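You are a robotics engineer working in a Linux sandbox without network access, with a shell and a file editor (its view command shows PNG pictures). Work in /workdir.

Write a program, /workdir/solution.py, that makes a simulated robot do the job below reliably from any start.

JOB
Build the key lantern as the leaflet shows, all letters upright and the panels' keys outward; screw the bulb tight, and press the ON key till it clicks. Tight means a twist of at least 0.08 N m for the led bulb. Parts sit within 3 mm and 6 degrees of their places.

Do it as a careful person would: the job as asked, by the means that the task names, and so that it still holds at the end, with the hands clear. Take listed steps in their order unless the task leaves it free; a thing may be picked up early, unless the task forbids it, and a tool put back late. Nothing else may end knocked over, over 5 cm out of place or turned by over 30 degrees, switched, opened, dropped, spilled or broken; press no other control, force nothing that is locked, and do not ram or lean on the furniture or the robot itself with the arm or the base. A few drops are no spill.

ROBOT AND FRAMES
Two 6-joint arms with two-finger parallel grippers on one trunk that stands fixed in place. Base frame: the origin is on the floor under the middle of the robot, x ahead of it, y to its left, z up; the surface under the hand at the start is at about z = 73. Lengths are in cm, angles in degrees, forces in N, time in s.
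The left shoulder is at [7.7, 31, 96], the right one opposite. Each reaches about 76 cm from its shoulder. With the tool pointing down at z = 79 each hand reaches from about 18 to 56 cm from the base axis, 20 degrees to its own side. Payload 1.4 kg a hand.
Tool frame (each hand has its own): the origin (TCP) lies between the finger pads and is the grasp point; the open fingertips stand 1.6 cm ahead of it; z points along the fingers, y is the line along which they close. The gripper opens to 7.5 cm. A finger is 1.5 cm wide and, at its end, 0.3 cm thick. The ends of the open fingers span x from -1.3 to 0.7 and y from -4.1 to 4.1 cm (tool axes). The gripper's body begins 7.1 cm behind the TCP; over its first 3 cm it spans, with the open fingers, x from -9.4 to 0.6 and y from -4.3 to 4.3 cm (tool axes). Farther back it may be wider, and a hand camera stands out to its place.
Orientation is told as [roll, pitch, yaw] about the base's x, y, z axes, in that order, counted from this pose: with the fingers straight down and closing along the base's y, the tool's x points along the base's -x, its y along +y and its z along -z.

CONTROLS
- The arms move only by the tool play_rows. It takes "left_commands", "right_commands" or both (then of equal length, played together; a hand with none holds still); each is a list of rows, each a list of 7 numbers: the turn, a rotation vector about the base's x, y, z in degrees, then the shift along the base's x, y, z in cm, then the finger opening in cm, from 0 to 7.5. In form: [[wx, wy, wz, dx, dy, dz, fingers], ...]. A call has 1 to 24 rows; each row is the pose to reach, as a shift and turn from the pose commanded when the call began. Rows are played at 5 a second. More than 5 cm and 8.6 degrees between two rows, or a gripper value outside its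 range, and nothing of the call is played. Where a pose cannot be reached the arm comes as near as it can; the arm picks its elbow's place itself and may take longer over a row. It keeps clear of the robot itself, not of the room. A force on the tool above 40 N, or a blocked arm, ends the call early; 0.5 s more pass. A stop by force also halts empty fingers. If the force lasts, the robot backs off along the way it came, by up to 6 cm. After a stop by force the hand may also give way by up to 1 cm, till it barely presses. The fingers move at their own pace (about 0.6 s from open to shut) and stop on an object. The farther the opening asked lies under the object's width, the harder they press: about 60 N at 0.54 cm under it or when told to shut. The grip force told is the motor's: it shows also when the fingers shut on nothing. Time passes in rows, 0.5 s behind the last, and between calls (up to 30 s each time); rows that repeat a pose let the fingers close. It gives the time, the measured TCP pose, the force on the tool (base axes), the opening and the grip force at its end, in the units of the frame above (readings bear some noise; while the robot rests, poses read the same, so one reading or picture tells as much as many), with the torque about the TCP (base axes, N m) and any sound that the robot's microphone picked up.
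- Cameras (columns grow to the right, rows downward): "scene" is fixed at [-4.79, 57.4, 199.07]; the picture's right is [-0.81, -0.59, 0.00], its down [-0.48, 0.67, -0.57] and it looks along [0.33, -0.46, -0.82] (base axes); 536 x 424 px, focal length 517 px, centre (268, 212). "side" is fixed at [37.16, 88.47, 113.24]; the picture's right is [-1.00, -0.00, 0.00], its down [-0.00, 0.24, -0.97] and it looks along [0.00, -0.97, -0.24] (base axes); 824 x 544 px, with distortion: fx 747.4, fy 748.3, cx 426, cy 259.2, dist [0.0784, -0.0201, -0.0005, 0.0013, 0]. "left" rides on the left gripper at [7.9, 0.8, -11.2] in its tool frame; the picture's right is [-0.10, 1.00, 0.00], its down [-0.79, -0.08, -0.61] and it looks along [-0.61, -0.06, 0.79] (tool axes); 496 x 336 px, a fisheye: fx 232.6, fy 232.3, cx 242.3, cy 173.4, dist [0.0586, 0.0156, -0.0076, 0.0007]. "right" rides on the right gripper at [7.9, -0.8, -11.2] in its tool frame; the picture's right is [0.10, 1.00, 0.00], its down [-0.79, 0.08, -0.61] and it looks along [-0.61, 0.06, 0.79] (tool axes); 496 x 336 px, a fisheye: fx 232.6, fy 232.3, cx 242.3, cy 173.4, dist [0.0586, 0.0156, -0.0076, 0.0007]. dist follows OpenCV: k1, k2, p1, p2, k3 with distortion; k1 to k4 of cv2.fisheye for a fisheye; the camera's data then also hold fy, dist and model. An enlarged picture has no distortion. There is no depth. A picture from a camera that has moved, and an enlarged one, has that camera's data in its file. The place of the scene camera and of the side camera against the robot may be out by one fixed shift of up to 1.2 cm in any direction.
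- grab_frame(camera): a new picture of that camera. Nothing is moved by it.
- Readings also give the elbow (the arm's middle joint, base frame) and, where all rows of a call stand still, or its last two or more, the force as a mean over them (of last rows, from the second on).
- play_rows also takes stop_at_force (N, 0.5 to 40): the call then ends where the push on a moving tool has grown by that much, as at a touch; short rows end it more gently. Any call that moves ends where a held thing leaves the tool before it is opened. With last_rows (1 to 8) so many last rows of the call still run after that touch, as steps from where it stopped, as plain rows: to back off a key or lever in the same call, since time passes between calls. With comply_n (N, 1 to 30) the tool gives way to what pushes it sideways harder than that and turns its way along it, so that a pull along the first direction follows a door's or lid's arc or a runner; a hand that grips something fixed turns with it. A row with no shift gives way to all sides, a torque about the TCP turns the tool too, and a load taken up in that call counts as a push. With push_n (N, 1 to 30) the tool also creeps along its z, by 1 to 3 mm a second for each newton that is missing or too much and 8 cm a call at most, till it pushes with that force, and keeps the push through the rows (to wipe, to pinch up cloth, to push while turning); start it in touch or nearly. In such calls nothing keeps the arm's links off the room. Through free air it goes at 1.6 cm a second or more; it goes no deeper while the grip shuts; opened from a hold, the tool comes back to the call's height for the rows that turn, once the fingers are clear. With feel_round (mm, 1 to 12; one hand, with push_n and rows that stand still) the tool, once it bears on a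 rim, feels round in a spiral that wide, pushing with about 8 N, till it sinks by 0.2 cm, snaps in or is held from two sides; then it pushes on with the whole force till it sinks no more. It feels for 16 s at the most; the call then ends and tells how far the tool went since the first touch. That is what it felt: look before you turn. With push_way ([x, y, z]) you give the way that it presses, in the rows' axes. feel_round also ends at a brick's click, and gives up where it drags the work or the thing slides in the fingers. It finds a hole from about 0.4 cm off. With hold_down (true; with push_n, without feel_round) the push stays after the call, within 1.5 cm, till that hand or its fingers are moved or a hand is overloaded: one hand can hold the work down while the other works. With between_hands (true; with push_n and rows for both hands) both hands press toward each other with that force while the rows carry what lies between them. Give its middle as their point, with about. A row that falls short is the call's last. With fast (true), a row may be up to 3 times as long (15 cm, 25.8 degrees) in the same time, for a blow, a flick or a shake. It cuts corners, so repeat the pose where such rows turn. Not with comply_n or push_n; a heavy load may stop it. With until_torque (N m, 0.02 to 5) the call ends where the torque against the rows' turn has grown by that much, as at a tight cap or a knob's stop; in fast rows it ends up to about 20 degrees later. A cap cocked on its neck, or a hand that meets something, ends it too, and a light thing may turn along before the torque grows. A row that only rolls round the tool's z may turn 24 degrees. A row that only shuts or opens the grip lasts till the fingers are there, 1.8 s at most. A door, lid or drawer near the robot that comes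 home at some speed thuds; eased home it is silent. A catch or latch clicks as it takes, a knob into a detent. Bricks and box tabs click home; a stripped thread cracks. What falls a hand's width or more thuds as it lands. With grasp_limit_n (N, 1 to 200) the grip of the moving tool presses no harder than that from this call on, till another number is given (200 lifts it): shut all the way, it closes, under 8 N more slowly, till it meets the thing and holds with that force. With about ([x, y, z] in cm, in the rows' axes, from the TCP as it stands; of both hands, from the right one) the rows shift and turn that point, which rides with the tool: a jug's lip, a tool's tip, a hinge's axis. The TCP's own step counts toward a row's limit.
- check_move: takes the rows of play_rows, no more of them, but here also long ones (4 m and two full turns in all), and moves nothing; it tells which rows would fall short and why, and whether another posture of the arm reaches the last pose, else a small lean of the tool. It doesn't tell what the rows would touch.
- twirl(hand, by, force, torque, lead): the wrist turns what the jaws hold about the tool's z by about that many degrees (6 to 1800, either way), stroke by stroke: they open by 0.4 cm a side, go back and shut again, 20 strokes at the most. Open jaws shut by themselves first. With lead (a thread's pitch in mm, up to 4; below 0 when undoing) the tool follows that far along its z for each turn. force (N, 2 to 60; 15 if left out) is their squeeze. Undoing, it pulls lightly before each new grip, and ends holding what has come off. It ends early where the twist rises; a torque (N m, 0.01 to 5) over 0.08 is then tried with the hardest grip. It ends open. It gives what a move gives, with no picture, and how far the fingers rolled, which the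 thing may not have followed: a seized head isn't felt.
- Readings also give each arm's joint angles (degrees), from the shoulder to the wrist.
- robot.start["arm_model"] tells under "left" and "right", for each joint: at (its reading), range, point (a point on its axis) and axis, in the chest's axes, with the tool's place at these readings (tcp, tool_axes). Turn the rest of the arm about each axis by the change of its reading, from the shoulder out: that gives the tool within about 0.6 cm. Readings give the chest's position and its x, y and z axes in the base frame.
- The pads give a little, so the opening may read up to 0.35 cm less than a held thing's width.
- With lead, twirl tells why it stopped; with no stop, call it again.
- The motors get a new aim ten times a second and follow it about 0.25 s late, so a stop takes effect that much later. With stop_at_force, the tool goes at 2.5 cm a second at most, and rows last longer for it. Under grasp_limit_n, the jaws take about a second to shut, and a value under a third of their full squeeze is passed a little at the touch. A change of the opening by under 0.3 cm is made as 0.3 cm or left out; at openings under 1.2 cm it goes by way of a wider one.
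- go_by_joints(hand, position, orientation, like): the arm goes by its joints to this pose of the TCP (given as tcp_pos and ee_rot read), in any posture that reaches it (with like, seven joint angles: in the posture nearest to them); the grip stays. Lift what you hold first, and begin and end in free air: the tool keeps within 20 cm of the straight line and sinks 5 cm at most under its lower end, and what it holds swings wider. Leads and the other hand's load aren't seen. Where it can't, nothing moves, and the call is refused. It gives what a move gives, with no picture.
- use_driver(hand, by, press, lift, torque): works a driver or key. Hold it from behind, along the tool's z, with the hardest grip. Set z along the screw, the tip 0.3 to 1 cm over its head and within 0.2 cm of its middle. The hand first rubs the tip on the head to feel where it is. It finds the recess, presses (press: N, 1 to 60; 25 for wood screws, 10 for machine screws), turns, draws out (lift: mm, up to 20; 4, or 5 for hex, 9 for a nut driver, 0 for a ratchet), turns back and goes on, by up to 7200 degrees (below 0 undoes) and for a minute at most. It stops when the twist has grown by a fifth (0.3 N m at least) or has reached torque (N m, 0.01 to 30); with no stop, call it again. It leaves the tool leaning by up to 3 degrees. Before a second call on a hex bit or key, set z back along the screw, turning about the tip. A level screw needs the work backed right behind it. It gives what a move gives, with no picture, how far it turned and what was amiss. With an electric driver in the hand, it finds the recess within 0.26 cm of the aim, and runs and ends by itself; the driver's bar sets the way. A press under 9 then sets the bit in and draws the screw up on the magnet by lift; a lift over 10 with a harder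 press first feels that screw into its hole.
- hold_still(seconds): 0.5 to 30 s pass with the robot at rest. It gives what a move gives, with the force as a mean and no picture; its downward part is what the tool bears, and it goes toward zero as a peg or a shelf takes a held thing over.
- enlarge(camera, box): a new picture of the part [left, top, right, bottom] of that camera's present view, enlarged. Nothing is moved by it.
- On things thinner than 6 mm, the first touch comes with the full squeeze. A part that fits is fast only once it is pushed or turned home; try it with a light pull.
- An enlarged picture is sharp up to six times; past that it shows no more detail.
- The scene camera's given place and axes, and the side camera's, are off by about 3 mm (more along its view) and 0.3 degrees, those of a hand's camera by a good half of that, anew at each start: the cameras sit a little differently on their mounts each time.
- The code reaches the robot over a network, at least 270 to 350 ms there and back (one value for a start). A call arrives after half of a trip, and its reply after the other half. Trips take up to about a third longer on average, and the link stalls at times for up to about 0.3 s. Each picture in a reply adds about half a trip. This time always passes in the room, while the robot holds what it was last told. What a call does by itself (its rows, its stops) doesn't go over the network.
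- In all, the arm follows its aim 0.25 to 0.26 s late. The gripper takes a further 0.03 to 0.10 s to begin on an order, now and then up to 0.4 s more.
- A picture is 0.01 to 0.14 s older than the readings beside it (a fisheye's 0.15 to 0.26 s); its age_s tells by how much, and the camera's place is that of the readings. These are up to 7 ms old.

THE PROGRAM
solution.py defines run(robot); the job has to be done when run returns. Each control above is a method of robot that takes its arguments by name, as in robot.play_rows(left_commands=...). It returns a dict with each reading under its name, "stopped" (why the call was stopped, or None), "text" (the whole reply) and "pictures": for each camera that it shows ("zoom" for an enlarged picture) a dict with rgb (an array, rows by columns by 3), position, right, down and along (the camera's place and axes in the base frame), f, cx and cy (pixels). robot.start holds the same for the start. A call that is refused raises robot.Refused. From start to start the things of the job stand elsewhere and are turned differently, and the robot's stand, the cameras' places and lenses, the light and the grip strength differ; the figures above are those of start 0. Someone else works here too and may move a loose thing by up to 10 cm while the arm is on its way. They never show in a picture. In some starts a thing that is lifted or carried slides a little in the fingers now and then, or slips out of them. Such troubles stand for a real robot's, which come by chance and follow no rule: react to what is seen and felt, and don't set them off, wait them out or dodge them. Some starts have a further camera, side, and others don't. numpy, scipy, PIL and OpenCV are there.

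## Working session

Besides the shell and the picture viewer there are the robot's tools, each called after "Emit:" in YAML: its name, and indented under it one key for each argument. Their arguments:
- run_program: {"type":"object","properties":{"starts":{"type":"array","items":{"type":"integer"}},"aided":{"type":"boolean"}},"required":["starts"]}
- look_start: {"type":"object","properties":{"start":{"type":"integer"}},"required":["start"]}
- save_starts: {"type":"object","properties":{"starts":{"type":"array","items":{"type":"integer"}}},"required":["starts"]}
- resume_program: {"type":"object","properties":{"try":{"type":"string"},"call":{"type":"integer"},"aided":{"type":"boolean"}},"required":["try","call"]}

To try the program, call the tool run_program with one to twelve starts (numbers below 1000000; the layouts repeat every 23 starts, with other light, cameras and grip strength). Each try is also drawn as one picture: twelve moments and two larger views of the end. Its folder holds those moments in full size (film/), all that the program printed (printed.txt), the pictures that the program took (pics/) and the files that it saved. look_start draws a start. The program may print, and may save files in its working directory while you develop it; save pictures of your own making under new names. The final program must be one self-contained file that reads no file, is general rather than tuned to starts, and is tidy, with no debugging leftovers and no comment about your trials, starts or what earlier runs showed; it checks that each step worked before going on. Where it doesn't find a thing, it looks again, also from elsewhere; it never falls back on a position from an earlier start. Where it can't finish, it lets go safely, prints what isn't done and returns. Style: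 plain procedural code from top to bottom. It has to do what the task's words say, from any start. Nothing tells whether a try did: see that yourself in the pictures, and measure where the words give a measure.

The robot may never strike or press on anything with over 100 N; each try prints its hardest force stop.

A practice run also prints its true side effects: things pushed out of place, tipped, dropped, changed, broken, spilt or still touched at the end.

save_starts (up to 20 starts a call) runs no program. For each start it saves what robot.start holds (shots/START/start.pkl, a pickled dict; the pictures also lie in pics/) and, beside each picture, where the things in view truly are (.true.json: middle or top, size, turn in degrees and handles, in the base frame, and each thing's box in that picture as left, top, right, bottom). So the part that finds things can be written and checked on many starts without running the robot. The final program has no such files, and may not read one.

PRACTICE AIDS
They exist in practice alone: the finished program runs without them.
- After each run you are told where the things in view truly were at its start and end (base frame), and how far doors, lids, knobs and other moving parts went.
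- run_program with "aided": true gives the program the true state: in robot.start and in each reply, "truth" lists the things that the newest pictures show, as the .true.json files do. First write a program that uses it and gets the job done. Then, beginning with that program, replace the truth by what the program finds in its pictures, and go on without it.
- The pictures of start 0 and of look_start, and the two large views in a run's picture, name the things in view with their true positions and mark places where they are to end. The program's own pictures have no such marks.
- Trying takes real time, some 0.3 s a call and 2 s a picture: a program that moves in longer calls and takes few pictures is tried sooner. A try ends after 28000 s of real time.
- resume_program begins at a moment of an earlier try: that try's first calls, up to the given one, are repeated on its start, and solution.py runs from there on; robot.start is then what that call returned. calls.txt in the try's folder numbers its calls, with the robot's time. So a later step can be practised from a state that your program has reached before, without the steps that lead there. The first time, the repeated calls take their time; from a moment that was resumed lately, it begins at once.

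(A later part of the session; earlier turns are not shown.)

View /workdir/m.png

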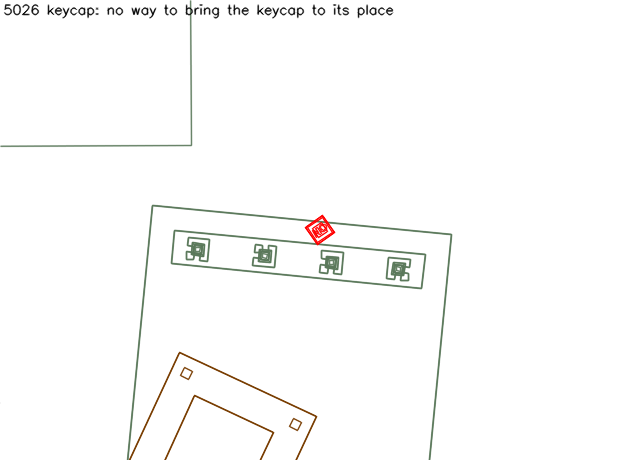

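Emit:
run_program:
  starts: [7000,7001,7002,7003,7004,7005]

```text
start 7000: the program ran to its end; ended at 2078 s after 975 calls; force stops 0; side effects: none; picture: runs/050_start7000/film.png
truly, at the start (base frame, cm): lantern plinth middle [48.3, -6.4, 75.7], turned 145.0 degrees; frosted tube middle [62.4, 12.7, 77.9], turned 115.0 degrees; corner post middle [61.3, -31.2, 81.1], turned 78.0 degrees; corner post middle [60.1, -36.7, 81.1], turned -12.0 degrees; corner post middle [58.9, -42.2, 81.1], turned 78.0 degrees; corner post middle [57.7, -47.6, 81.1], turned 168.0 degrees; cream key panel middle [41.9, 25.9, 79.4], turned -84.0 degrees; red key panel middle [47.2, 26.4, 79.4], turned -84.0 degrees; cream key panel middle [58.0, 27.5, 79.4], turned -84.0 degrees; red key panel middle [52.6, 26.9, 79.4], turned -84.0 degrees; top frame middle [45.5, -27.7, 74.5], turned 21.0 degrees; lantern roof middle [38.6, -41.2, 75.5], turned 174.0 degrees; led bulb middle [41.8, 16.9, 75.3], turned -147.0 degrees; red keycap middle [46.6, -44.6, 74.6], turned -135.0 degrees; post board middle [51.0, -37.6, 74.5], turned -102.0 degrees; panel board middle [51.1, 21.7, 74.9], turned -84.0 degrees
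truly, at the end (base frame, cm): lantern plinth middle [42.2, -1.9, 75.7], turned 173.0 degrees; frosted tube middle [42.1, -3.4, 80.2], turned 86.0 degrees; corner post middle [47.6, 0.9, 81.3], turned 173.0 degrees; corner post middle [36.4, -7.8, 81.3], turned -6.0 degrees; corner post middle [46.4, -9.1, 81.3], turned 82.0 degrees; corner post middle [37.7, 2.1, 81.3], turned -97.0 degrees; cream key panel middle [42.7, 2.0, 81.7], turned 173.0 degrees; red key panel middle [47.1, 26.4, 79.4], turned -84.0 degrees; cream key panel middle [57.9, 27.4, 79.4], turned -84.0 degrees; red key panel middle [52.5, 26.9, 79.4], turned -84.0 degrees; top frame middle [45.5, -27.7, 74.5], turned 21.0 degrees; lantern roof middle [38.6, -41.2, 75.5], turned 174.0 degrees; led bulb middle [42.0, -3.5, 79.9], turned -41.0 degrees; red keycap middle [43.1, 4.9, 77.4], turned 174.0 degrees; post board middle [51.0, -37.6, 74.5], turned -102.0 degrees
cannot find the panel 1
cpu 261 placed 7

start 7001: the program ran to its end; ended at 734 s after 370 calls; force stops 0; side effects: none; picture: runs/050_start7001/film.png
truly, at the start (base frame, cm): lantern plinth middle [41.3, -20.2, 75.7], turned -66.0 degrees; frosted tube middle [51.2, -0.1, 77.9], turned 77.0 degrees; corner post middle [47.9, -38.1, 81.1], turned 90.0 degrees; corner post middle [47.9, -43.7, 81.1], turned 0.0 degrees; corner post middle [47.9, -49.3, 81.1], turned 90.0 degrees; corner post middle [47.9, -54.9, 81.1], turned -180.0 degrees; cream key panel middle [32.0, 14.9, 79.4], turned -94.0 degrees; red key panel middle [37.4, 14.5, 79.4], turned -94.0 degrees; cream key panel middle [48.1, 13.8, 79.4], turned -94.0 degrees; red key panel middle [42.8, 14.1, 79.4], turned -94.0 degrees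; top frame middle [36.1, -39.0, 74.5], turned -177.0 degrees; lantern roof middle [27.3, -57.6, 75.5], turned -146.0 degrees; led bulb middle [43.8, 1.4, 75.3], turned -47.0 degrees; red keycap middle [43.9, -48.8, 74.6], turned 3.0 degrees; panel board middle [40.4, 9.3, 74.9], turned -94.0 degrees; post board middle [39.2, -46.5, 74.5], turned -90.0 degrees
truly, at the end (base frame, cm): lantern plinth middle [33.6, -11.7, 75.7], turned -107.0 degrees; frosted tube middle [51.2, -0.1, 77.9], turned 77.0 degrees; corner post middle [47.9, -38.1, 81.1], turned 90.0 degrees; corner post middle [48.9, -14.9, 73.9], turned 10.0 degrees; corner post middle [47.9, -49.3, 81.1], turned 90.0 degrees; corner post middle [47.9, -54.9, 81.1], turned -180.0 degrees; cream key panel middle [32.0, 14.9, 79.4], turned -94.0 degrees; red key panel middle [37.4, 14.5, 79.4], turned -94.0 degrees; cream key panel middle [48.1, 13.8, 79.4], turned -94.0 degrees; red key panel middle [42.8, 14.1, 79.4], turned -94.0 degrees; top frame middle [36.1, -39.0, 74.5], turned -177.0 degrees; lantern roof middle [27.3, -57.6, 75.5], turned -146.0 degrees; led bulb middle [43.8, 1.4, 75.3], turned -47.0 degrees; red keycap middle [27.1, -9.7, 77.4], turned -106.0 degrees; post board middle [39.2, -46.5, 74.5], turned -90.0 degrees
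the ON key has not clicked
cpu 73 placed 0

start 7002: the program ran to its end; ended at 3295 s after 1599 calls; force stops 0; side effects: none; picture: runs/050_start7002/film.png
truly, at the start (base frame, cm): lantern plinth middle [46.1, -9.2, 75.7], turned -33.0 degrees; frosted tube middle [52.9, 15.2, 77.9], turned -97.0 degrees; corner post middle [60.9, -31.4, 81.1], turned 87.0 degrees; corner post middle [60.6, -37.0, 81.1], turned -3.0 degrees; corner post middle [60.3, -42.5, 81.1], turned 87.0 degrees; corner post middle [60.0, -48.1, 81.1], turned 177.0 degrees; cream key panel middle [42.4, 26.3, 79.4], turned -97.0 degrees; red key panel middle [47.7, 25.6, 79.4], turned -97.0 degrees; cream key panel middle [58.4, 24.2, 79.4], turned -97.0 degrees; red key panel middle [53.1, 24.9, 79.4], turned -97.0 degrees; top frame middle [40.5, -32.4, 74.5], turned -176.0 degrees; lantern roof middle [46.1, -52.2, 75.4], turned 129.0 degrees; led bulb middle [38.8, 13.7, 75.3], turned -140.0 degrees; red keycap middle [55.6, -43.7, 74.6], turned -7.0 degrees; post board middle [51.8, -39.3, 74.5], turned -93.0 degrees; panel board middle [50.4, 20.2, 74.9], turned -97.0 degrees
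truly, at the end (base frame, cm): lantern plinth middle [38.0, 1.8, 76.2], turned 96.0 degrees; frosted tube middle [36.4, 1.4, 80.6], turned -13.0 degrees; corner post middle [41.9, -3.1, 81.6], turned 96.0 degrees; corner post middle [31.9, -4.2, 81.4], turned 6.0 degrees; corner post middle [30.8, 5.7, 82.0], turned 6.0 degrees; corner post middle [40.8, 6.8, 82.1], turned -174.0 degrees; cream key panel middle [33.4, -12.8, 73.7], turned -87.0 degrees; red key panel middle [47.7, 25.6, 79.4], turned -97.0 degrees; cream key panel middle [58.4, 24.2, 79.4], turned -97.0 degrees; red key panel middle [53.1, 24.9, 79.4], turned -97.0 degrees; top frame middle [40.5, -32.4, 74.5], turned -176.0 degrees; lantern roof middle [46.0, -52.2, 75.4], turned 129.0 degrees; led bulb middle [36.4, 1.4, 80.4], turned -153.0 degrees; red keycap middle [44.8, 2.5, 77.9], turned 97.0 degrees; post board middle [51.8, -39.3, 74.5], turned -93.0 degrees
cannot find the plinth
cpu 359 placed 7

start 7003: the program ran to its end; ended at 1359 s after 669 calls; force stops 0; side effects: none; picture: runs/050_start7003/film.png
truly, at the start (base frame, cm): lantern plinth middle [45.0, -8.8, 75.7], turned -117.0 degrees; frosted tube middle [53.7, 13.1, 77.9], turned -44.0 degrees; corner post middle [59.1, -30.2, 81.1], turned 92.0 degrees; corner post middle [59.3, -35.8, 81.1], turned 2.0 degrees; corner post middle [59.5, -41.4, 81.1], turned 92.0 degrees; corner post middle [59.7, -47.0, 81.1], turned -178.0 degrees; cream key panel middle [44.0, 25.1, 79.4], turned -97.0 degrees; red key panel middle [49.3, 24.5, 79.4], turned -97.0 degrees; cream key panel middle [60.1, 23.2, 79.4], turned -97.0 degrees; red key panel middle [54.7, 23.8, 79.4], turned -97.0 degrees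; top frame middle [40.1, -30.4, 74.5], turned -124.0 degrees; lantern roof middle [36.4, -51.4, 75.2], turned -10.0 degrees; led bulb middle [42.5, 16.9, 75.6], turned 76.0 degrees; red keycap middle [50.6, -50.5, 74.6], turned -77.0 degrees; panel board middle [52.1, 19.1, 74.9], turned -97.0 degrees; post board middle [50.7, -38.9, 74.5], turned -88.0 degrees
truly, at the end (base frame, cm): lantern plinth middle [41.5, -2.4, 75.7], turned 4.0 degrees; frosted tube middle [41.3, -0.8, 80.2], turned -74.0 degrees; corner post middle [46.7, -5.4, 81.3], turned 94.0 degrees; corner post middle [36.7, -6.1, 81.3], turned 4.0 degrees; corner post middle [46.1, 4.6, 81.3], turned -176.0 degrees; corner post middle [36.0, 3.9, 81.3], turned -86.0 degrees; cream key panel middle [41.7, -6.3, 81.7], turned 4.0 degrees; red key panel middle [46.9, -0.5, 81.7], turned 94.0 degrees; cream key panel middle [41.0, 4.7, 81.7], turned -176.0 degrees; red key panel middle [35.9, -1.1, 81.7], turned -86.0 degrees; top frame middle [41.4, -0.8, 88.0], turned -86.0 degrees; lantern roof middle [41.3, -0.8, 89.5], turned 4.0 degrees; led bulb middle [41.4, -0.8, 79.9], turned -68.0 degrees; red keycap middle [42.0, -9.3, 77.4], turned 4.0 degrees; post board middle [50.7, -38.9, 74.5], turned -88.0 degrees
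cpu 111 placed 13

start 7004: the program ran to its end; ended at 1275 s after 656 calls; force stops 0; side effects: none; picture: runs/050_start7004/film.png
truly, at the start (base frame, cm): lantern plinth middle [50.5, -6.9, 75.7], turned 96.0 degrees; frosted tube middle [44.5, 17.9, 77.9], turned -31.0 degrees; corner post middle [53.5, -25.6, 81.1], turned 90.0 degrees; corner post middle [53.5, -31.2, 81.1], turned 0.0 degrees; corner post middle [53.5, -36.8, 81.1], turned 90.0 degrees; corner post middle [53.5, -42.4, 81.1], turned 180.0 degrees; cream key panel middle [36.7, 28.9, 79.4], turned -95.0 degrees; red key panel middle [42.1, 28.4, 79.4], turned -95.0 degrees; cream key panel middle [52.8, 27.4, 79.4], turned -95.0 degrees; red key panel middle [47.4, 27.9, 79.4], turned -95.0 degrees; top frame middle [35.1, -23.1, 74.4], turned 92.0 degrees; lantern roof middle [42.8, -45.4, 75.5], turned 13.0 degrees; led bulb middle [43.6, 9.8, 74.7], turned -47.0 degrees; red keycap middle [58.1, -47.9, 73.7], turned -15.0 degrees; panel board middle [45.0, 23.1, 74.9], turned -95.0 degrees; post board middle [44.8, -34.0, 74.5], turned -90.0 degrees
truly, at the end (base frame, cm): lantern plinth middle [37.4, -3.7, 75.7], turned -13.0 degrees; frosted tube middle [37.8, -2.1, 80.2], turned 87.0 degrees; corner post middle [43.8, 1.6, 81.3], turned 167.0 degrees; corner post middle [31.7, -5.9, 81.3], turned -13.0 degrees; corner post middle [41.5, -8.2, 81.3], turned 77.0 degrees; corner post middle [34.0, 3.9, 81.3], turned -103.0 degrees; cream key panel middle [39.0, 3.3, 81.7], turned 167.0 degrees; red key panel middle [32.4, -0.9, 81.7], turned -103.0 degrees; cream key panel middle [36.5, -7.5, 81.7], turned -13.0 degrees; red key panel middle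 [43.1, -3.3, 81.7], turned 77.0 degrees; top frame middle [37.7, -2.1, 88.0], turned 167.0 degrees; lantern roof middle [37.7, -2.2, 89.5], turned 77.0 degrees; led bulb middle [37.8, -2.1, 79.9], turned 143.0 degrees; red keycap middle [35.9, -10.4, 77.4], turned -11.0 degrees; post board middle [44.8, -34.0, 74.5], turned -90.0 degrees; panel board middle [45.0, 23.1, 74.9], turned -95.0 degrees
cpu 116 placed 13

start 7005: the program ran to its end; ended at 3034 s after 1510 calls; force stops 0; side effects: lantern panel1 is still touched; picture: runs/050_start7005/film.png
truly, at the start (base frame, cm): lantern plinth middle [45.8, -7.0, 75.7], turned -112.0 degrees; frosted tube middle [35.5, 25.9, 77.5], turned -92.0 degrees; corner post middle [56.5, -30.4, 81.1], turned 109.0 degrees; corner post middle [58.3, -35.7, 81.1], turned 19.0 degrees; corner post middle [60.2, -41.0, 81.1], turned 109.0 degrees; corner post middle [62.0, -46.3, 81.1], turned -161.0 degrees; cream key panel middle [41.0, 23.0, 79.4], turned -90.0 degrees; red key panel middle [46.4, 23.0, 79.4], turned -90.0 degrees; cream key panel middle [57.2, 23.0, 79.4], turned -90.0 degrees; red key panel middle [51.8, 23.0, 79.4], turned -90.0 degrees; top frame middle [40.0, -39.2, 74.5], turned 26.0 degrees; lantern roof middle [47.3, -57.6, 75.3], turned 147.0 degrees; led bulb middle [41.5, 31.9, 74.4], turned 37.0 degrees; red keycap middle [56.2, -45.1, 74.6], turned -2.0 degrees; post board middle [51.0, -41.2, 74.5], turned -71.0 degrees
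truly, at the end (base frame, cm): lantern plinth middle [41.1, -3.6, 75.7], turned 85.0 degrees; frosted tube middle [39.5, -3.4, 80.2], turned -171.0 degrees; corner post middle [44.0, -8.9, 81.3], turned 85.0 degrees; corner post middle [34.0, -7.9, 81.3], turned 85.0 degrees; corner post middle [44.9, 1.1, 81.3], turned -95.0 degrees; corner post middle [34.9, 2.0, 81.3], turned -95.0 degrees; cream key panel middle [45.0, -3.9, 81.7], turned 85.0 degrees; red key panel middle [19.4, 46.2, 94.3], turned 50.0 degrees; cream key panel middle [57.4, 23.1, 79.4], turned -91.0 degrees; red key panel middle [52.0, 23.1, 79.4], turned -91.0 degrees; top frame middle [40.0, -39.2, 74.5], turned 26.0 degrees; lantern roof middle [47.2, -57.6, 75.3], turned 147.0 degrees; led bulb middle [39.5, -3.4, 79.9], turned -150.0 degrees; red keycap middle [47.9, -4.2, 77.4], turned 86.0 degrees; post board middle [51.0, -41.2, 74.5], turned -71.0 degrees
the panel 2 does not go into its place
cpu 322 placed 8
```

```bash
cd /workdir; cat dev/sum.py; python3 dev/sum.py 050 | cut -c1-260 | head -120; ls runs/050_start7000
```

```text
"""sum.py RUNPREFIX: one block for each start"""
import sys,glob,re
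for d in sorted(glob.glob(f'/workdir/runs/{sys.argv[1]}_start*'),key=lambda d:int(d.split('start')[1])):
    L=open(d+'/log.txt').read().splitlines(); s=int(d.split('start')[1])
    c=lambda w:sum(f' {w} ' in l for l in L)
    print(s,f'L{s%23}',*L[-1].split()[:3],'done',c('DONE'),'plans',c('plan'),'hover',c('hover'),'nudged',c('nudged'),'2nd',c('second'),'regrip',c('regrip'),'|',open(d+'/printed.txt').read().strip().splitlines()[-1][:80] if open(d+'/printed.txt').read().strip() else '')
    T=[l for l in L if 'TROUBLE' in l]
    for l in T[:int(sys.argv[2]) if len(sys.argv)>2 else 4]: print('     ',l.replace('TROUBLE ','')[:110])
7000 L8 525 c974 t=2070 done 9 plans 10 hover 8 nudged 3 2nd 2 regrip 0 | cpu 261 placed 7
      319 c571 t=1172 panel 1 cannot find the panel 1
      420 c764 t=1604 panel 1 cannot make out how the panel 1 lies
      474 c873 t=1843 panel 1 cannot make out how the panel 1 lies
      525 c974 t=2070 panel 1 cannot find the panel 1
7001 L9 293 c369 t=729 done 1 plans 3 hover 1 nudged 1 2nd 0 regrip 0 | cpu 73 placed 0
      109 c157 t=312 keycap the ON key has not clicked
      132 c182 t=364 keycap the ON key has not clicked
      155 c209 t=418 keycap the ON key has not clicked
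      178 c234 t=469 keycap the ON key has not clicked
7002 L10 1201 c1598 t=3287 done 9 plans 9 hover 59 nudged 98 2nd 39 regrip 0 | cpu 359 placed 7
      318 c558 t=1134 post 4 the plinth is not as it was
      464 c754 t=1554 panel 1 the panel 1 does not go into its place
      566 c861 t=1775 panel 1 the panel 1 does not go into its place
      669 c975 t=2008 panel 1 the panel 1 does not go into its place
7003 L11 404 c668 t=1352 done 15 plans 15 hover 14 nudged 4 2nd 7 regrip 0 | cpu 111 placed 13
      154 c303 t=644 tube the plinth is not as it was
7004 L12 419 c655 t=1268 done 15 plans 14 hover 15 nudged 8 2nd 8 regrip 0 | cpu 116 placed 13
7005 L13 1132 c1508 t=3025 done 10 plans 11 hover 58 nudged 92 2nd 37 regrip 1 | cpu 322 placed 8
      225 c396 t=803 post 2 the post 2 is not as it was
      347 c607 t=1245 panel 2 the left arm was stopped: stopped in row 10 (left hand): the held thing left the tool;
      467 c770 t=1582 panel 2 the panel 2 does not go into its place
      564 c878 t=1800 panel 2 the panel 2 does not go into its place
calls.txt
film
film.png
log.stream
log.txt
pics
printed.txt
solution.py
texts.txt
```

```bash
cd /workdir; sed -n '55,135p' runs/050_start7001/log.txt | cut -c1-170; grep -n "heard" runs/050_start7001/texts.txt | head; cat dev/t.py dev/v.py dev/w.py | head -70
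```

```text
 54 c87 t=175 refit post 2 [0.73 1.   7.49 6.64 6.57]
 55 c90 t=180 closed post 2 [ 1.71  0.19 -0.02  0.08  0.08  0.24 -0.4 ]
 56 c92 t=183 refit post 2 [ 0.9   4.   24.99 27.2  22.75]
 57 c92 t=183 onward post 2 inf
 58 c92 t=183 stopover post 2 [ 47.48 -10.26  73.89  92.98]
 59 c94 t=190 round plinth [ 0.81  0.86 54.01]
 60 c94 t=190 round frame [ 0.59  0.87 34.16]
 61 c95 t=190 refit post 2 [ 0.87  1.   38.43 37.6  36.17]
 62 c102 t=203 identify post 2 [ 0.86 51.91  0.  ]
 63 c104 t=208 refit post 2 [  0.54   4.   -14.88   8.32   3.99]
 64 c106 t=211 identify post 2 [ 0.77 37.55  0.  ]
 65 c108 t=216 refit post 2 [ 0.88  4.   48.54 52.78 50.62]
 66 c108 t=216 plan keycap ('right', 101, 93, 18)
 67 c112 t=230 round post board [ 0.47  0.79 61.53]
 68 c112 t=230 round roof [ 1.    0.72 21.19]
 69 c113 t=230 refit keycap [0.84 1.   9.99 9.22 8.78]
 70 c113 t=230 letters keycap [3.77 0.86]
 71 c116 t=233 refit keycap [ 0.85  1.   10.24  9.07  8.34]
 72 c116 t=233 letters keycap [4.53 0.62]
 73 c118 t=237 closed keycap [ 1.68  0.08  0.06 -0.06 -0.25 -0.03  0.43]
 74 c120 t=239 refit keycap [0.9  1.   7.55 6.73 5.97]
 75 c120 t=239 onward keycap 8.0
 76 c123 t=248 refit keycap [   0.84    1.      6.44    5.66 -108.96]
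 77 c125 t=250 refit keycap [0.83 1.   6.14 5.46 1.76]
 78 c128 t=255 hover keycap [ 0.02 -0.09  0.99 -0.09 -0.06  0.15]
 79 c129 t=257 landed keycap [-0.2   0.04  0.43  0.11  0.56 -0.  ]
 80 c130 t=257 refit keycap [0.83 1.   6.14 5.29 3.27]
 81 c130 t=257 seen keycap [-0.21  0.01  0.54  0.2   0.56  0.04]
 82 c131 t=261 nudged keycap [ 0.13 -0.05  0.08 -0.01 -0.38  0.2 ]
 83 c132 t=261 refit keycap [0.84 1.   6.46 5.75 4.53]
 84 c132 t=261 seen keycap [ 0.08 -0.05  0.06  0.16 -0.42  0.05]
 85 c133 t=264 sunk keycap [ 0.04 -0.02  0.04  0.03 -0.03  0.14]
 86 c137 t=268 refit keycap [ 0.83  1.   10.76  9.97  9.29]
 87 c137 t=268 letters keycap [3.74 0.79]
 88 c137 t=268 left keycap [ 0.03 -0.03  0.02 -0.24 -0.46  0.58]
 89 c137 t=268 press  ('right', 0)
 90 c140 t=274 round plinth [ 0.43  0.8  28.54]
 91 c140 t=274 round panel board [  0.82   0.73 151.79]
 92 c140 t=274 round bulb [0.59 0.97 4.46]
 93 c141 t=274 refit keycap [0.81 1.   9.46 8.42 7.82]
 94 c141 t=274 letters keycap [2.62 0.46]
 95 c143 t=277 refit keycap [0.82 1.   9.82 8.95 8.33]
 96 c143 t=277 letters keycap [2.86 0.37]
 97 c145 t=280 closed keycap [ 1.65 -0.13  0.09 -0.05 -0.12 -0.15  0.08]
 98 c146 t=284 pressed  (12, False, [1.0, 0.0, 10.8], None)
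 99 c147 t=287 pressed  (18, False, [-0.1, -0.1, 10.6], None)
100 c148 t=291 pressed  (23, False, [1.2, 0.1, 14.0], None)
101 c149 t=294 pressed  (27, False, [0.2, 0.7, 17.1], None)
102 c150 t=298 pressed  (0, False, [-0.9, 0.4, -3.6], None)
103 c151 t=301 pressed  (15, False, [1.4, 0.2, 14.7], None)
104 c152 t=304 pressed  (22, False, [-1.1, 0.5, 11.6], None)
105 c153 t=308 pressed  (28, False, [0.2, 0.7, 17.6], None)
106 c157 t=312 refit keycap [0.81 1.   9.58 8.73 8.18]
107 c157 t=312 letters keycap [2.69 0.23]
108 c157 t=312 pressed keycap [-0.   -0.03  0.07 -0.48 -0.58  0.54]
109 c157 t=312 TROUBLE keycap the ON key has not clicked
110 c160 t=317 identify plinth [ 0.76 62.25  0.  ]
111 c162 t=320 refit keycap [0.79 1.   8.6  7.68 7.06]
112 c162 t=320 press  ('right', 0)
113 c165 t=326 round plinth [ 0.44  0.82 30.31]
114 c165 t=326 round panel board [  0.82   0.73 152.79]
115 c165 t=326 round bulb [0.55 0.99 4.13]
116 c166 t=326 refit keycap [0.82 1.   9.77 9.13 8.5 ]
117 c166 t=326 letters keycap [3.22 0.34]
118 c168 t=328 refit keycap [0.81 1.   9.64 9.07 8.47]
119 c168 t=328 letters keycap [2.74 0.08]
120 c170 t=332 closed keycap [ 1.65  0.08  0.08 -0.09 -0.2   0.02 -0.33]
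121 c171 t=335 pressed  (12, False, [1.5, 1.0, 9.5], None)
122 c172 t=339 pressed  (18, False, [2.0, 1.6, 11.7], None)
123 c173 t=342 pressed  (23, False, [0.8, 0.4, 12.4], None)
124 c174 t=346 pressed  (27, False, [1.5, 0.0, 16.4], None)
125 c175 t=349 pressed  (0, False, [-0.9, -1.5, -4.7], None)
126 c176 t=353 pressed  (15, False, [0.1, -1.0, 11.8], None)
127 c177 t=356 pressed  (22, False, [1.5, 1.3, 12.4], None)
128 c178 t=360 pressed  (28, False, [1.0, -1.3, 19.1], None)
129 c182 t=364 refit keycap [0.82 1.   9.83 9.   8.6 ]
130 c182 t=364 letters keycap [3.12 0.12]
131 c182 t=364 pressed keycap [ 0.04 -0.03  0.1  -0.79 -0.7   0.93]
132 c182 t=364 TROUBLE keycap the ON key has not clicked
133 c185 t=369 identify plinth [ 0.73 50.63  0.  ]
134 c187 t=373 refit keycap [0.78 1.   8.85 7.79 7.19]
131:131 play_rows {} [9] t: 260.7 | left_tcp_pos: [21.08, 50.09, 99.07] | left_ee_rot: [1.1, -14.5, 48.0] | left_force: [-0.4, -0.6, -0.2] | left_torque: [-0.01, 0.02, -0.01] | left_gripper_width: 7.5 | left_grip_force: 0.0 | right_tcp_pos: [27.09, -9.31, 78.72] | right_ee_rot: [2.1, 14.0, -15.7] | right_force: [-1.1, 0.6, 3.0] | right_torque: [-0.06, 0.06, 0.09] | right_gripper_width: 1.68 | right_grip_force: 31.7 | right joints allow a turn about the tool's z of: [70.0, -170.0] | heard: snap
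import sys,re
# t.py RUN from to hand : compact call texts
run,a,b=sys.argv[1],int(sys.argv[2]),int(sys.argv[3]); h=sys.argv[4] if len(sys.argv)>4 else None
for l in open(f'/workdir/runs/{run}/texts.txt'):
    n=int(l.split()[0])
    if a<=n<=b:
        parts=l.strip().split(' | ')
        if 'enlarge' in parts[0] or 'grab_frame' in parts[0]: print(n,'pic'); continue
        o={'left':'right_','right':'left_'}.get(h,'zzz')
        print(' '.join(p.replace(f'{h}_','') for p in parts if not p.startswith(o)).replace('play_rows ','').replace(', ',' ').replace('gripper_width','w').replace('grip_force','gf').replace('tcp_pos','p').replace('ee_rot','r')[:260])
from lib import *
L=read_log(sys.argv[1]); ims=[];lab=[]
for i in map(int,sys.argv[4:]) if len(sys.argv)>4 else range(len(L)):
    n,v,s=L[i][:3]
    if v is None: continue
    set_state(s); k=float(sys.argv[3]); ims.append(overlay(remake(v),k=k) if not os.environ.get('RAW') else cv2.resize(v['rgb'],None,fx=k,fy=k,interpolation=cv2.INTER_AREA)); lab.append(f'{i} {n}')
sheet(ims,int(sys.argv[2]),labels=lab)
from lib import *
# usage: w.py RUNPREFIX COLS SCALE start:idx ...
ims=[];lab=[];C={}
for a in sys.argv[4:]:
    s,ii=a.split(':'); r=f'{sys.argv[1]}_start{s}'; L=C.setdefault(r,None) or read_log(r); C[r]=L
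    for i in ii.split(','):
        n,v,st=L[int(i)][:3]
        if v is None: continue
        set_state(st); k=float(sys.argv[3])
        ims.append(overlay(remake(v),k=k) if not os.environ.get('RAW') else cv2.resize(v['rgb'],None,fx=k,fy=k,interpolation=cv2.INTER_AREA)); lab.append(f'{s}:{i} {n}')
sheet(ims,int(sys.argv[2]),labels=lab)
```

```bash
cd /workdir; grep -h -o "heard: .*" runs/0[3-5]*/texts.txt | sort | uniq -c; for s in 7000 7002 7003 7004 7005; do echo == $s; grep -E " (bars|stopover|show|rescue|meeting|DONE|TROUBLE|identify post|plan) " runs/050_start$s/log.txt | cut -c1-130 | head -48; done
```

```text
    109 heard: snap
      1 heard: snap | stops so far: 1, the hardest at 40 N
     21 heard: thud
      2 heard: thud | stopped in row 11 (right hand): the held thing left the tool; the commanded pose is now the measured one
      1 heard: thud | stopped in row 5 (left hand): the held thing left the tool; the commanded pose is now the measured one
      1 heard: thud | stopped in row 6 (right hand): the held thing left the tool; the commanded pose is now the measured one
      1 heard: thud | stopped in row 9 (left hand): the held thing left the tool; the commanded pose is now the measured one
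      1 heard: thud, thud
      1 heard: thud, thud, thud
      1 heard: thud, thud, thud, thud
== 7000
  2 c7 t=10 identify post board [  0.77 175.63   0.  ]
 34 c61 t=135 plan plinth ('right', 5, 3, 0)
 44 c84 t=181 DONE plinth 
 45 c84 t=181 bars post 1 keycap
 46 c84 t=181 plan post 1 ('right', 109, 10, 60)
 52 c94 t=199 stopover post 1 [ 54.02  -6.43  73.89 105.4 ]
 55 c106 t=222 identify post 1 [ 0.75 37.62  0.  ]
 56 c108 t=226 identify post 1 [ 0.85 50.76  0.  ]
 58 c110 t=230 plan keycap ('right', 28, 18, 17)
 93 c150 t=303 DONE keycap 
 94 c150 t=303 DONE plinth 
 95 c150 t=303 plan bulb ('left', 81, 30, 14)
103 c162 t=326 stopover bulb [ 37.86 -14.26  74.75 123.63]
109 c176 t=367 plan bulb ('right', 42, 27, 35)
146 c273 t=580 DONE bulb 
147 c273 t=580 plan tube ('left', 17, 9, 40)
164 c304 t=640 DONE tube 
165 c304 t=640 rescue post 1 ('right', 0, 24, 0, 1, np.float64(3.2), array([0.  , 0.8 , 5.55]))
172 c317 t=665 meeting post 1 [17.25  0.17  8.83 38.35 -6.14 94.49]
173 c322 t=680 show post 1 [0.92 8.08]
174 c322 t=680 meeting post 1 [ 58.9   35.47   1.59  37.64   9.59 105.53]
191 c357 t=747 DONE post 1 
192 c357 t=747 plan post 2 ('right', 14, 8, 36)
211 c386 t=801 DONE post 2 
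212 c386 t=801 plan post 3 ('right', 14, 8, 30)
231 c415 t=850 DONE post 3 
232 c415 t=850 plan post 4 ('right', 13, 8, 30)
251 c440 t=896 DONE post 4 
252 c440 t=896 plan panel 1 ('left', 27, 17, 25)
319 c571 t=1172 TROUBLE panel 1 cannot find the panel 1
420 c764 t=1604 TROUBLE panel 1 cannot make out how the panel 1 lies
474 c873 t=1843 TROUBLE panel 1 cannot make out how the panel 1 lies
525 c974 t=2070 TROUBLE panel 1 cannot find the panel 1
== 7002
  2 c7 t=8 identify post board [  0.7  144.09   0.  ]
 34 c61 t=127 plan plinth ('right', 7, 4, 10)
 44 c86 t=186 DONE plinth 
 45 c86 t=186 bars post 3 keycap
 46 c86 t=186 plan post 3 ('right', 109, 13, 77)
 52 c99 t=212 stopover post 3 [ 41.59 -11.25  73.89  94.58]
 54 c112 t=236 identify post 3 [ 0.8  40.65  0.  ]
 56 c114 t=240 bars post 4 keycap
 57 c114 t=240 plan post 4 ('right', 107, 12, 71)
 63 c127 t=264 stopover post 4 [ 50.35 -12.64  73.89  97.88]
 67 c139 t=288 identify post 4 [ 0.82 42.92  0.  ]
 69 c143 t=295 identify post 4 [ 0.76 41.35  0.  ]
 71 c147 t=303 identify post 4 [ 0.88 56.56  0.  ]
 73 c149 t=307 plan keycap ('right', 33, 19, 22)
105 c192 t=387 DONE keycap 
106 c192 t=387 DONE plinth 
107 c192 t=387 plan bulb ('left', 31, 17, 30)
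143 c292 t=599 DONE bulb 
144 c292 t=599 plan tube ('left', 8, 3, 0)
177 c344 t=696 DONE tube 
178 c344 t=696 plan post 1 ('right', 15, 8, 36)
194 c371 t=745 DONE post 1 
195 c371 t=745 plan post 2 ('right', 15, 8, 36)
231 c416 t=823 DONE post 2 
232 c416 t=823 rescue post 3 ('right', 0, 18, 0, 1, np.float64(3.2), array([0.8 , 0.  , 5.55]))
239 c425 t=839 meeting post 3 [ 16.98   0.44   7.38  40.63 -13.14  94.48]
240 c429 t=853 show post 3 [0.83 7.51]
241 c429 t=853 meeting post 3 [52.96 36.68  1.16 40.98 15.75 90.83]
259 c461 t=921 DONE post 3 
260 c461 t=921 rescue post 4 ('right', 0, 18, 0, 0, np.float64(3.2), array([0.  , 0.8 , 5.55]))
266 c473 t=947 meeting post 4 [ 15.74   0.18   8.69  35.06 -17.86  91.33]
267 c477 t=959 show post 4 [0.75 2.22]
268 c477 t=959 meeting post 4 [ 17.91   0.91   6.29  38.78 -16.36  91.6 ]
269 c481 t=973 show post 4 [0.7  2.97]
270 c481 t=973 meeting post 4 [17.4   0.08  9.97 37.16 -6.05 98.46]
271 c485 t=986 show post 4 [ 0.73 10.39]
272 c485 t=986 meeting post 4 [38.99 19.19  2.12 47.74  2.89 94.37]
318 c558 t=1134 TROUBLE post 4 the plinth is not as it was
324 c573 t=1169 identify post 4 [ 0.89 58.14  0.  ]
325 c575 t=1175 identify post 4 [ 0.92 59.17  0.  ]
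327 c577 t=1180 rescue post 4 ('left', 0, 8, 0, 9, np.float64(3.2), array([0.8, 0. , 1.2]))
334 c591 t=1203 meeting post 4 [15.57  1.67  5.37 28.1  11.09 93.64]
335 c596 t=1222 show post 4 [0.77 1.52]
336 c596 t=1222 meeting post 4 [ 18.01   0.09   9.83  30.49   9.01 100.07]
337 c602 t=1242 show post 4 [0.84 4.33]
338 c602 t=1242 meeting post 4 [28.78  9.02  6.07 28.17  0.93 96.57]
356 c637 t=1314 DONE post 4 
357 c637 t=1314 plan panel 1 ('left', 15, 8, 25)
== 7003
  2 c7 t=9 identify post board [  0.68 119.06   0.  ]
 33 c60 t=134 plan plinth ('right', 4, 2, 0)
 41 c84 t=186 DONE plinth 
 42 c84 t=186 bars post 4 keycap
 43 c84 t=186 plan post 4 ('right', 107, 12, 72)
 49 c96 t=207 stopover post 4 [ 52.38 -30.19  74.74  97.48]
 53 c107 t=231 identify post 4 [ 0.82 31.09  0.  ]
 55 c109 t=235 plan keycap ('right', 23, 17, 7)
 91 c153 t=316 DONE keycap 
 92 c153 t=316 DONE plinth 
 93 c153 t=316 bars tube bulb
 94 c153 t=316 plan tube ('left', 62, 9, 50)
101 c166 t=344 stopover tube [ 39.22 -15.69  77.    50.39]
106 c179 t=374 plan bulb ('right', 31, 15, 38)
141 c283 t=604 DONE bulb 
142 c283 t=604 plan tube ('right', 6, 2, 0)
154 c303 t=644 TROUBLE tube the plinth is not as it was
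183 c342 t=726 DONE tube 
184 c342 t=726 plan post 1 ('right', 12, 6, 30)
200 c370 t=775 DONE post 1 
201 c370 t=775 plan post 2 ('right', 12, 6, 30)
217 c395 t=818 DONE post 2 
218 c395 t=818 plan post 3 ('right', 14, 7, 35)
234 c419 t=861 DONE post 3 
235 c419 t=861 rescue post 4 ('right', 0, 9, 0, 2, np.float64(3.2), array([0.8, 0. , 1.2]))
243 c432 t=883 meeting post 4 [ 17.11   0.19   8.59  28.73 -12.17  90.54]
244 c435 t=893 show post 4 [0.78 6.13]
245 c435 t=893 meeting post 4 [ 22.73   3.91   6.66  40.65   7.97 101.22]
266 c469 t=962 DONE post 4 
267 c469 t=962 plan panel 1 ('left', 25, 15, 40)
292 c508 t=1039 DONE panel 1 
293 c508 t=1039 plan panel 2 ('left', 28, 18, 40)
317 c546 t=1116 DONE panel 2 
318 c546 t=1116 plan panel 3 ('left', 24, 16, 25)
343 c582 t=1189 DONE panel 3 
344 c582 t=1189 plan panel 4 ('left', 58, 50, 28)
371 c618 t=1262 DONE panel 4 
372 c618 t=1262 plan frame ('right', 8, 4, 7)
388 c643 t=1308 DONE frame 
389 c643 t=1308 plan roof ('right', 10, 5, 23)
404 c668 t=1352 DONE roof 
== 7004
  2 c7 t=9 identify post board [ 0.68 95.5   0.  ]
 34 c61 t=124 plan plinth ('right', 5, 3, 0)
 47 c86 t=177 DONE plinth 
 48 c86 t=177 bars post 1 keycap
 49 c86 t=177 plan post 1 ('right', 108, 10, 61)
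 55 c98 t=197 stopover post 1 [48.29 -0.83 73.89 96.29]
 59 c109 t=218 identify post 1 [ 0.82 45.94  0.  ]
 61 c113 t=225 identify post 1 [ 0.88 51.84  0.  ]
 63 c115 t=229 plan keycap ('right', 38, 28, 23)
 98 c156 t=301 DONE keycap 
 99 c156 t=301 DONE plinth 
100 c156 t=301 plan bulb ('right', 34, 24, 32)
140 c258 t=521 DONE bulb 
141 c258 t=521 plan tube ('left', 6, 2, 0)
157 c282 t=565 DONE tube 
158 c282 t=565 rescue post 1 ('right', 0, 15, 0, 3, np.float64(3.2), array([0.  , 0.8 , 5.55]))
166 c294 t=588 meeting post 1 [17.45  0.07 10.16 33.96 -0.32 90.26]
167 c299 t=603 show post 1 [0.87 3.72]
168 c299 t=603 meeting post 1 [ 16.22   0.01  13.54  35.14 -10.24  91.57]
169 c305 t=623 show post 1 [0.8  5.45]
170 c305 t=623 meeting post 1 [62.68 42.35  1.02 30.25 -1.18 97.52]
187 c340 t=692 DONE post 1 
188 c340 t=692 plan post 2 ('right', 9, 5, 18)
204 c367 t=740 DONE post 2 
205 c367 t=740 plan post 3 ('right', 9, 5, 18)
221 c394 t=782 DONE post 3 
222 c394 t=782 plan post 4 ('right', 10, 6, 17)
238 c416 t=821 DONE post 4 
239 c416 t=821 plan panel 1 ('left', 13, 7, 25)
263 c449 t=884 DONE panel 1 
264 c449 t=884 plan panel 2 ('left', 18, 10, 25)
311 c507 t=995 DONE panel 2 
312 c507 t=995 plan panel 3 ('left', 24, 13, 40)
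359 c567 t=1113 DONE panel 3 
360 c567 t=1113 plan panel 4 ('left', 19, 12, 30)
384 c600 t=1176 DONE panel 4 
385 c600 t=1176 plan frame ('right', 13, 9, 11)
402 c630 t=1228 DONE frame 
403 c630 t=1228 plan roof ('right', 8, 4, 16)
419 c655 t=1268 DONE roof 
== 7005
  2 c7 t=10 identify post board [ 0.62 90.65  0.  ]
 38 c67 t=142 plan plinth ('right', 4, 2, 0)
 46 c94 t=199 DONE plinth 
 47 c94 t=199 bars post 2 keycap
 48 c94 t=199 plan post 2 ('right', 119, 11, 66)
 54 c105 t=220 stopover post 2 [ 41.46 -14.58  73.89  99.54]
 56 c116 t=243 identify post 2 [ 0.79 22.53  0.  ]
 58 c118 t=247 bars post 3 keycap
 59 c118 t=247 plan post 3 ('right', 111, 9, 54)
 65 c128 t=267 stopover post 3 [ 53.49  -0.87  73.89 101.41]
 69 c140 t=291 identify post 3 [ 0.78 40.78  0.  ]
 71 c144 t=299 identify post 3 [ 0.85 48.79  0.  ]
 73 c146 t=303 plan keycap ('right', 39, 28, 32)
105 c188 t=373 DONE keycap 
106 c188 t=373 DONE plinth 
107 c188 t=373 bars tube bulb
108 c188 t=373 plan tube ('left', 57, 6, 23)
116 c202 t=401 stopover tube [49.83  9.47 77.82 52.44]
122 c213 t=424 plan bulb ('left', 42, 32, 23)
184 c338 t=701 DONE bulb 
185 c338 t=701 plan tube ('left', 9, 4, 10)
203 c365 t=747 DONE tube 
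204 c365 t=747 plan post 1 ('right', 10, 5, 23)
221 c393 t=797 DONE post 1 
222 c393 t=797 rescue post 2 ('right', 0, 18, 8, 0, np.float64(3.625), array([-0.8 ,  0.  ,  5.55]))
225 c396 t=803 TROUBLE post 2 the post 2 is not as it was
227 c401 t=813 identify post 2 [ 0.73 22.37  0.  ]
228 c403 t=818 identify post 2 [ 0.81 28.99  0.  ]
230 c405 t=822 rescue post 2 ('right', 0, 21, 4, 15, np.float64(3.2), array([-0.93,  0.  ,  5.55]))
237 c419 t=847 meeting post 2 [16.45  0.29  7.97 44.56 -7.44 93.78]
238 c423 t=860 show post 2 [0.75 4.56]
239 c423 t=860 meeting post 2 [40.58 24.29  2.23 30.    9.48 99.46]
258 c455 t=928 DONE post 2 
259 c455 t=928 rescue post 3 ('right', 0, 17, 4, 21, np.float64(3.2), array([0.  , 0.93, 4.1 ]))
266 c468 t=954 meeting post 3 [ 16.18   0.18   8.75  40.4  -14.17  91.64]
267 c472 t=967 show post 3 [0.76 3.03]
268 c472 t=967 meeting post 3 [15.2   0.24  8.28 28.8  -0.07 92.  ]
269 c478 t=986 show post 3 [0.71 1.92]
270 c478 t=986 meeting post 3 [15.1   0.03 11.3  41.9  -2.52 91.25]
271 c483 t=1002 show post 3 [0.82 4.62]
272 c483 t=1002 meeting post 3 [31.75 12.85  3.11 33.72 16.44 93.14]
290 c516 t=1069 DONE post 3 
291 c516 t=1069 plan post 4 ('right', 18, 9, 48)
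306 c545 t=1121 DONE post 4 
307 c545 t=1121 plan panel 1 ('left', 39, 14, 10)
338 c595 t=1223 DONE panel 1 
339 c595 t=1223 plan panel 2 ('left', 18, 8, 35)
347 c607 t=1245 TROUBLE panel 2 the left arm was stopped: stopped in row 10 (left hand): the held thing left the tool; the command
```

```bash
cd /workdir/dev; RAW=1 python3 w.py 050 5 0.75 7000:173 7002:240,267,269,271,335,337 7003:244 7004:167,169 7005:238,267,269,271
```

```text
(no output)
```

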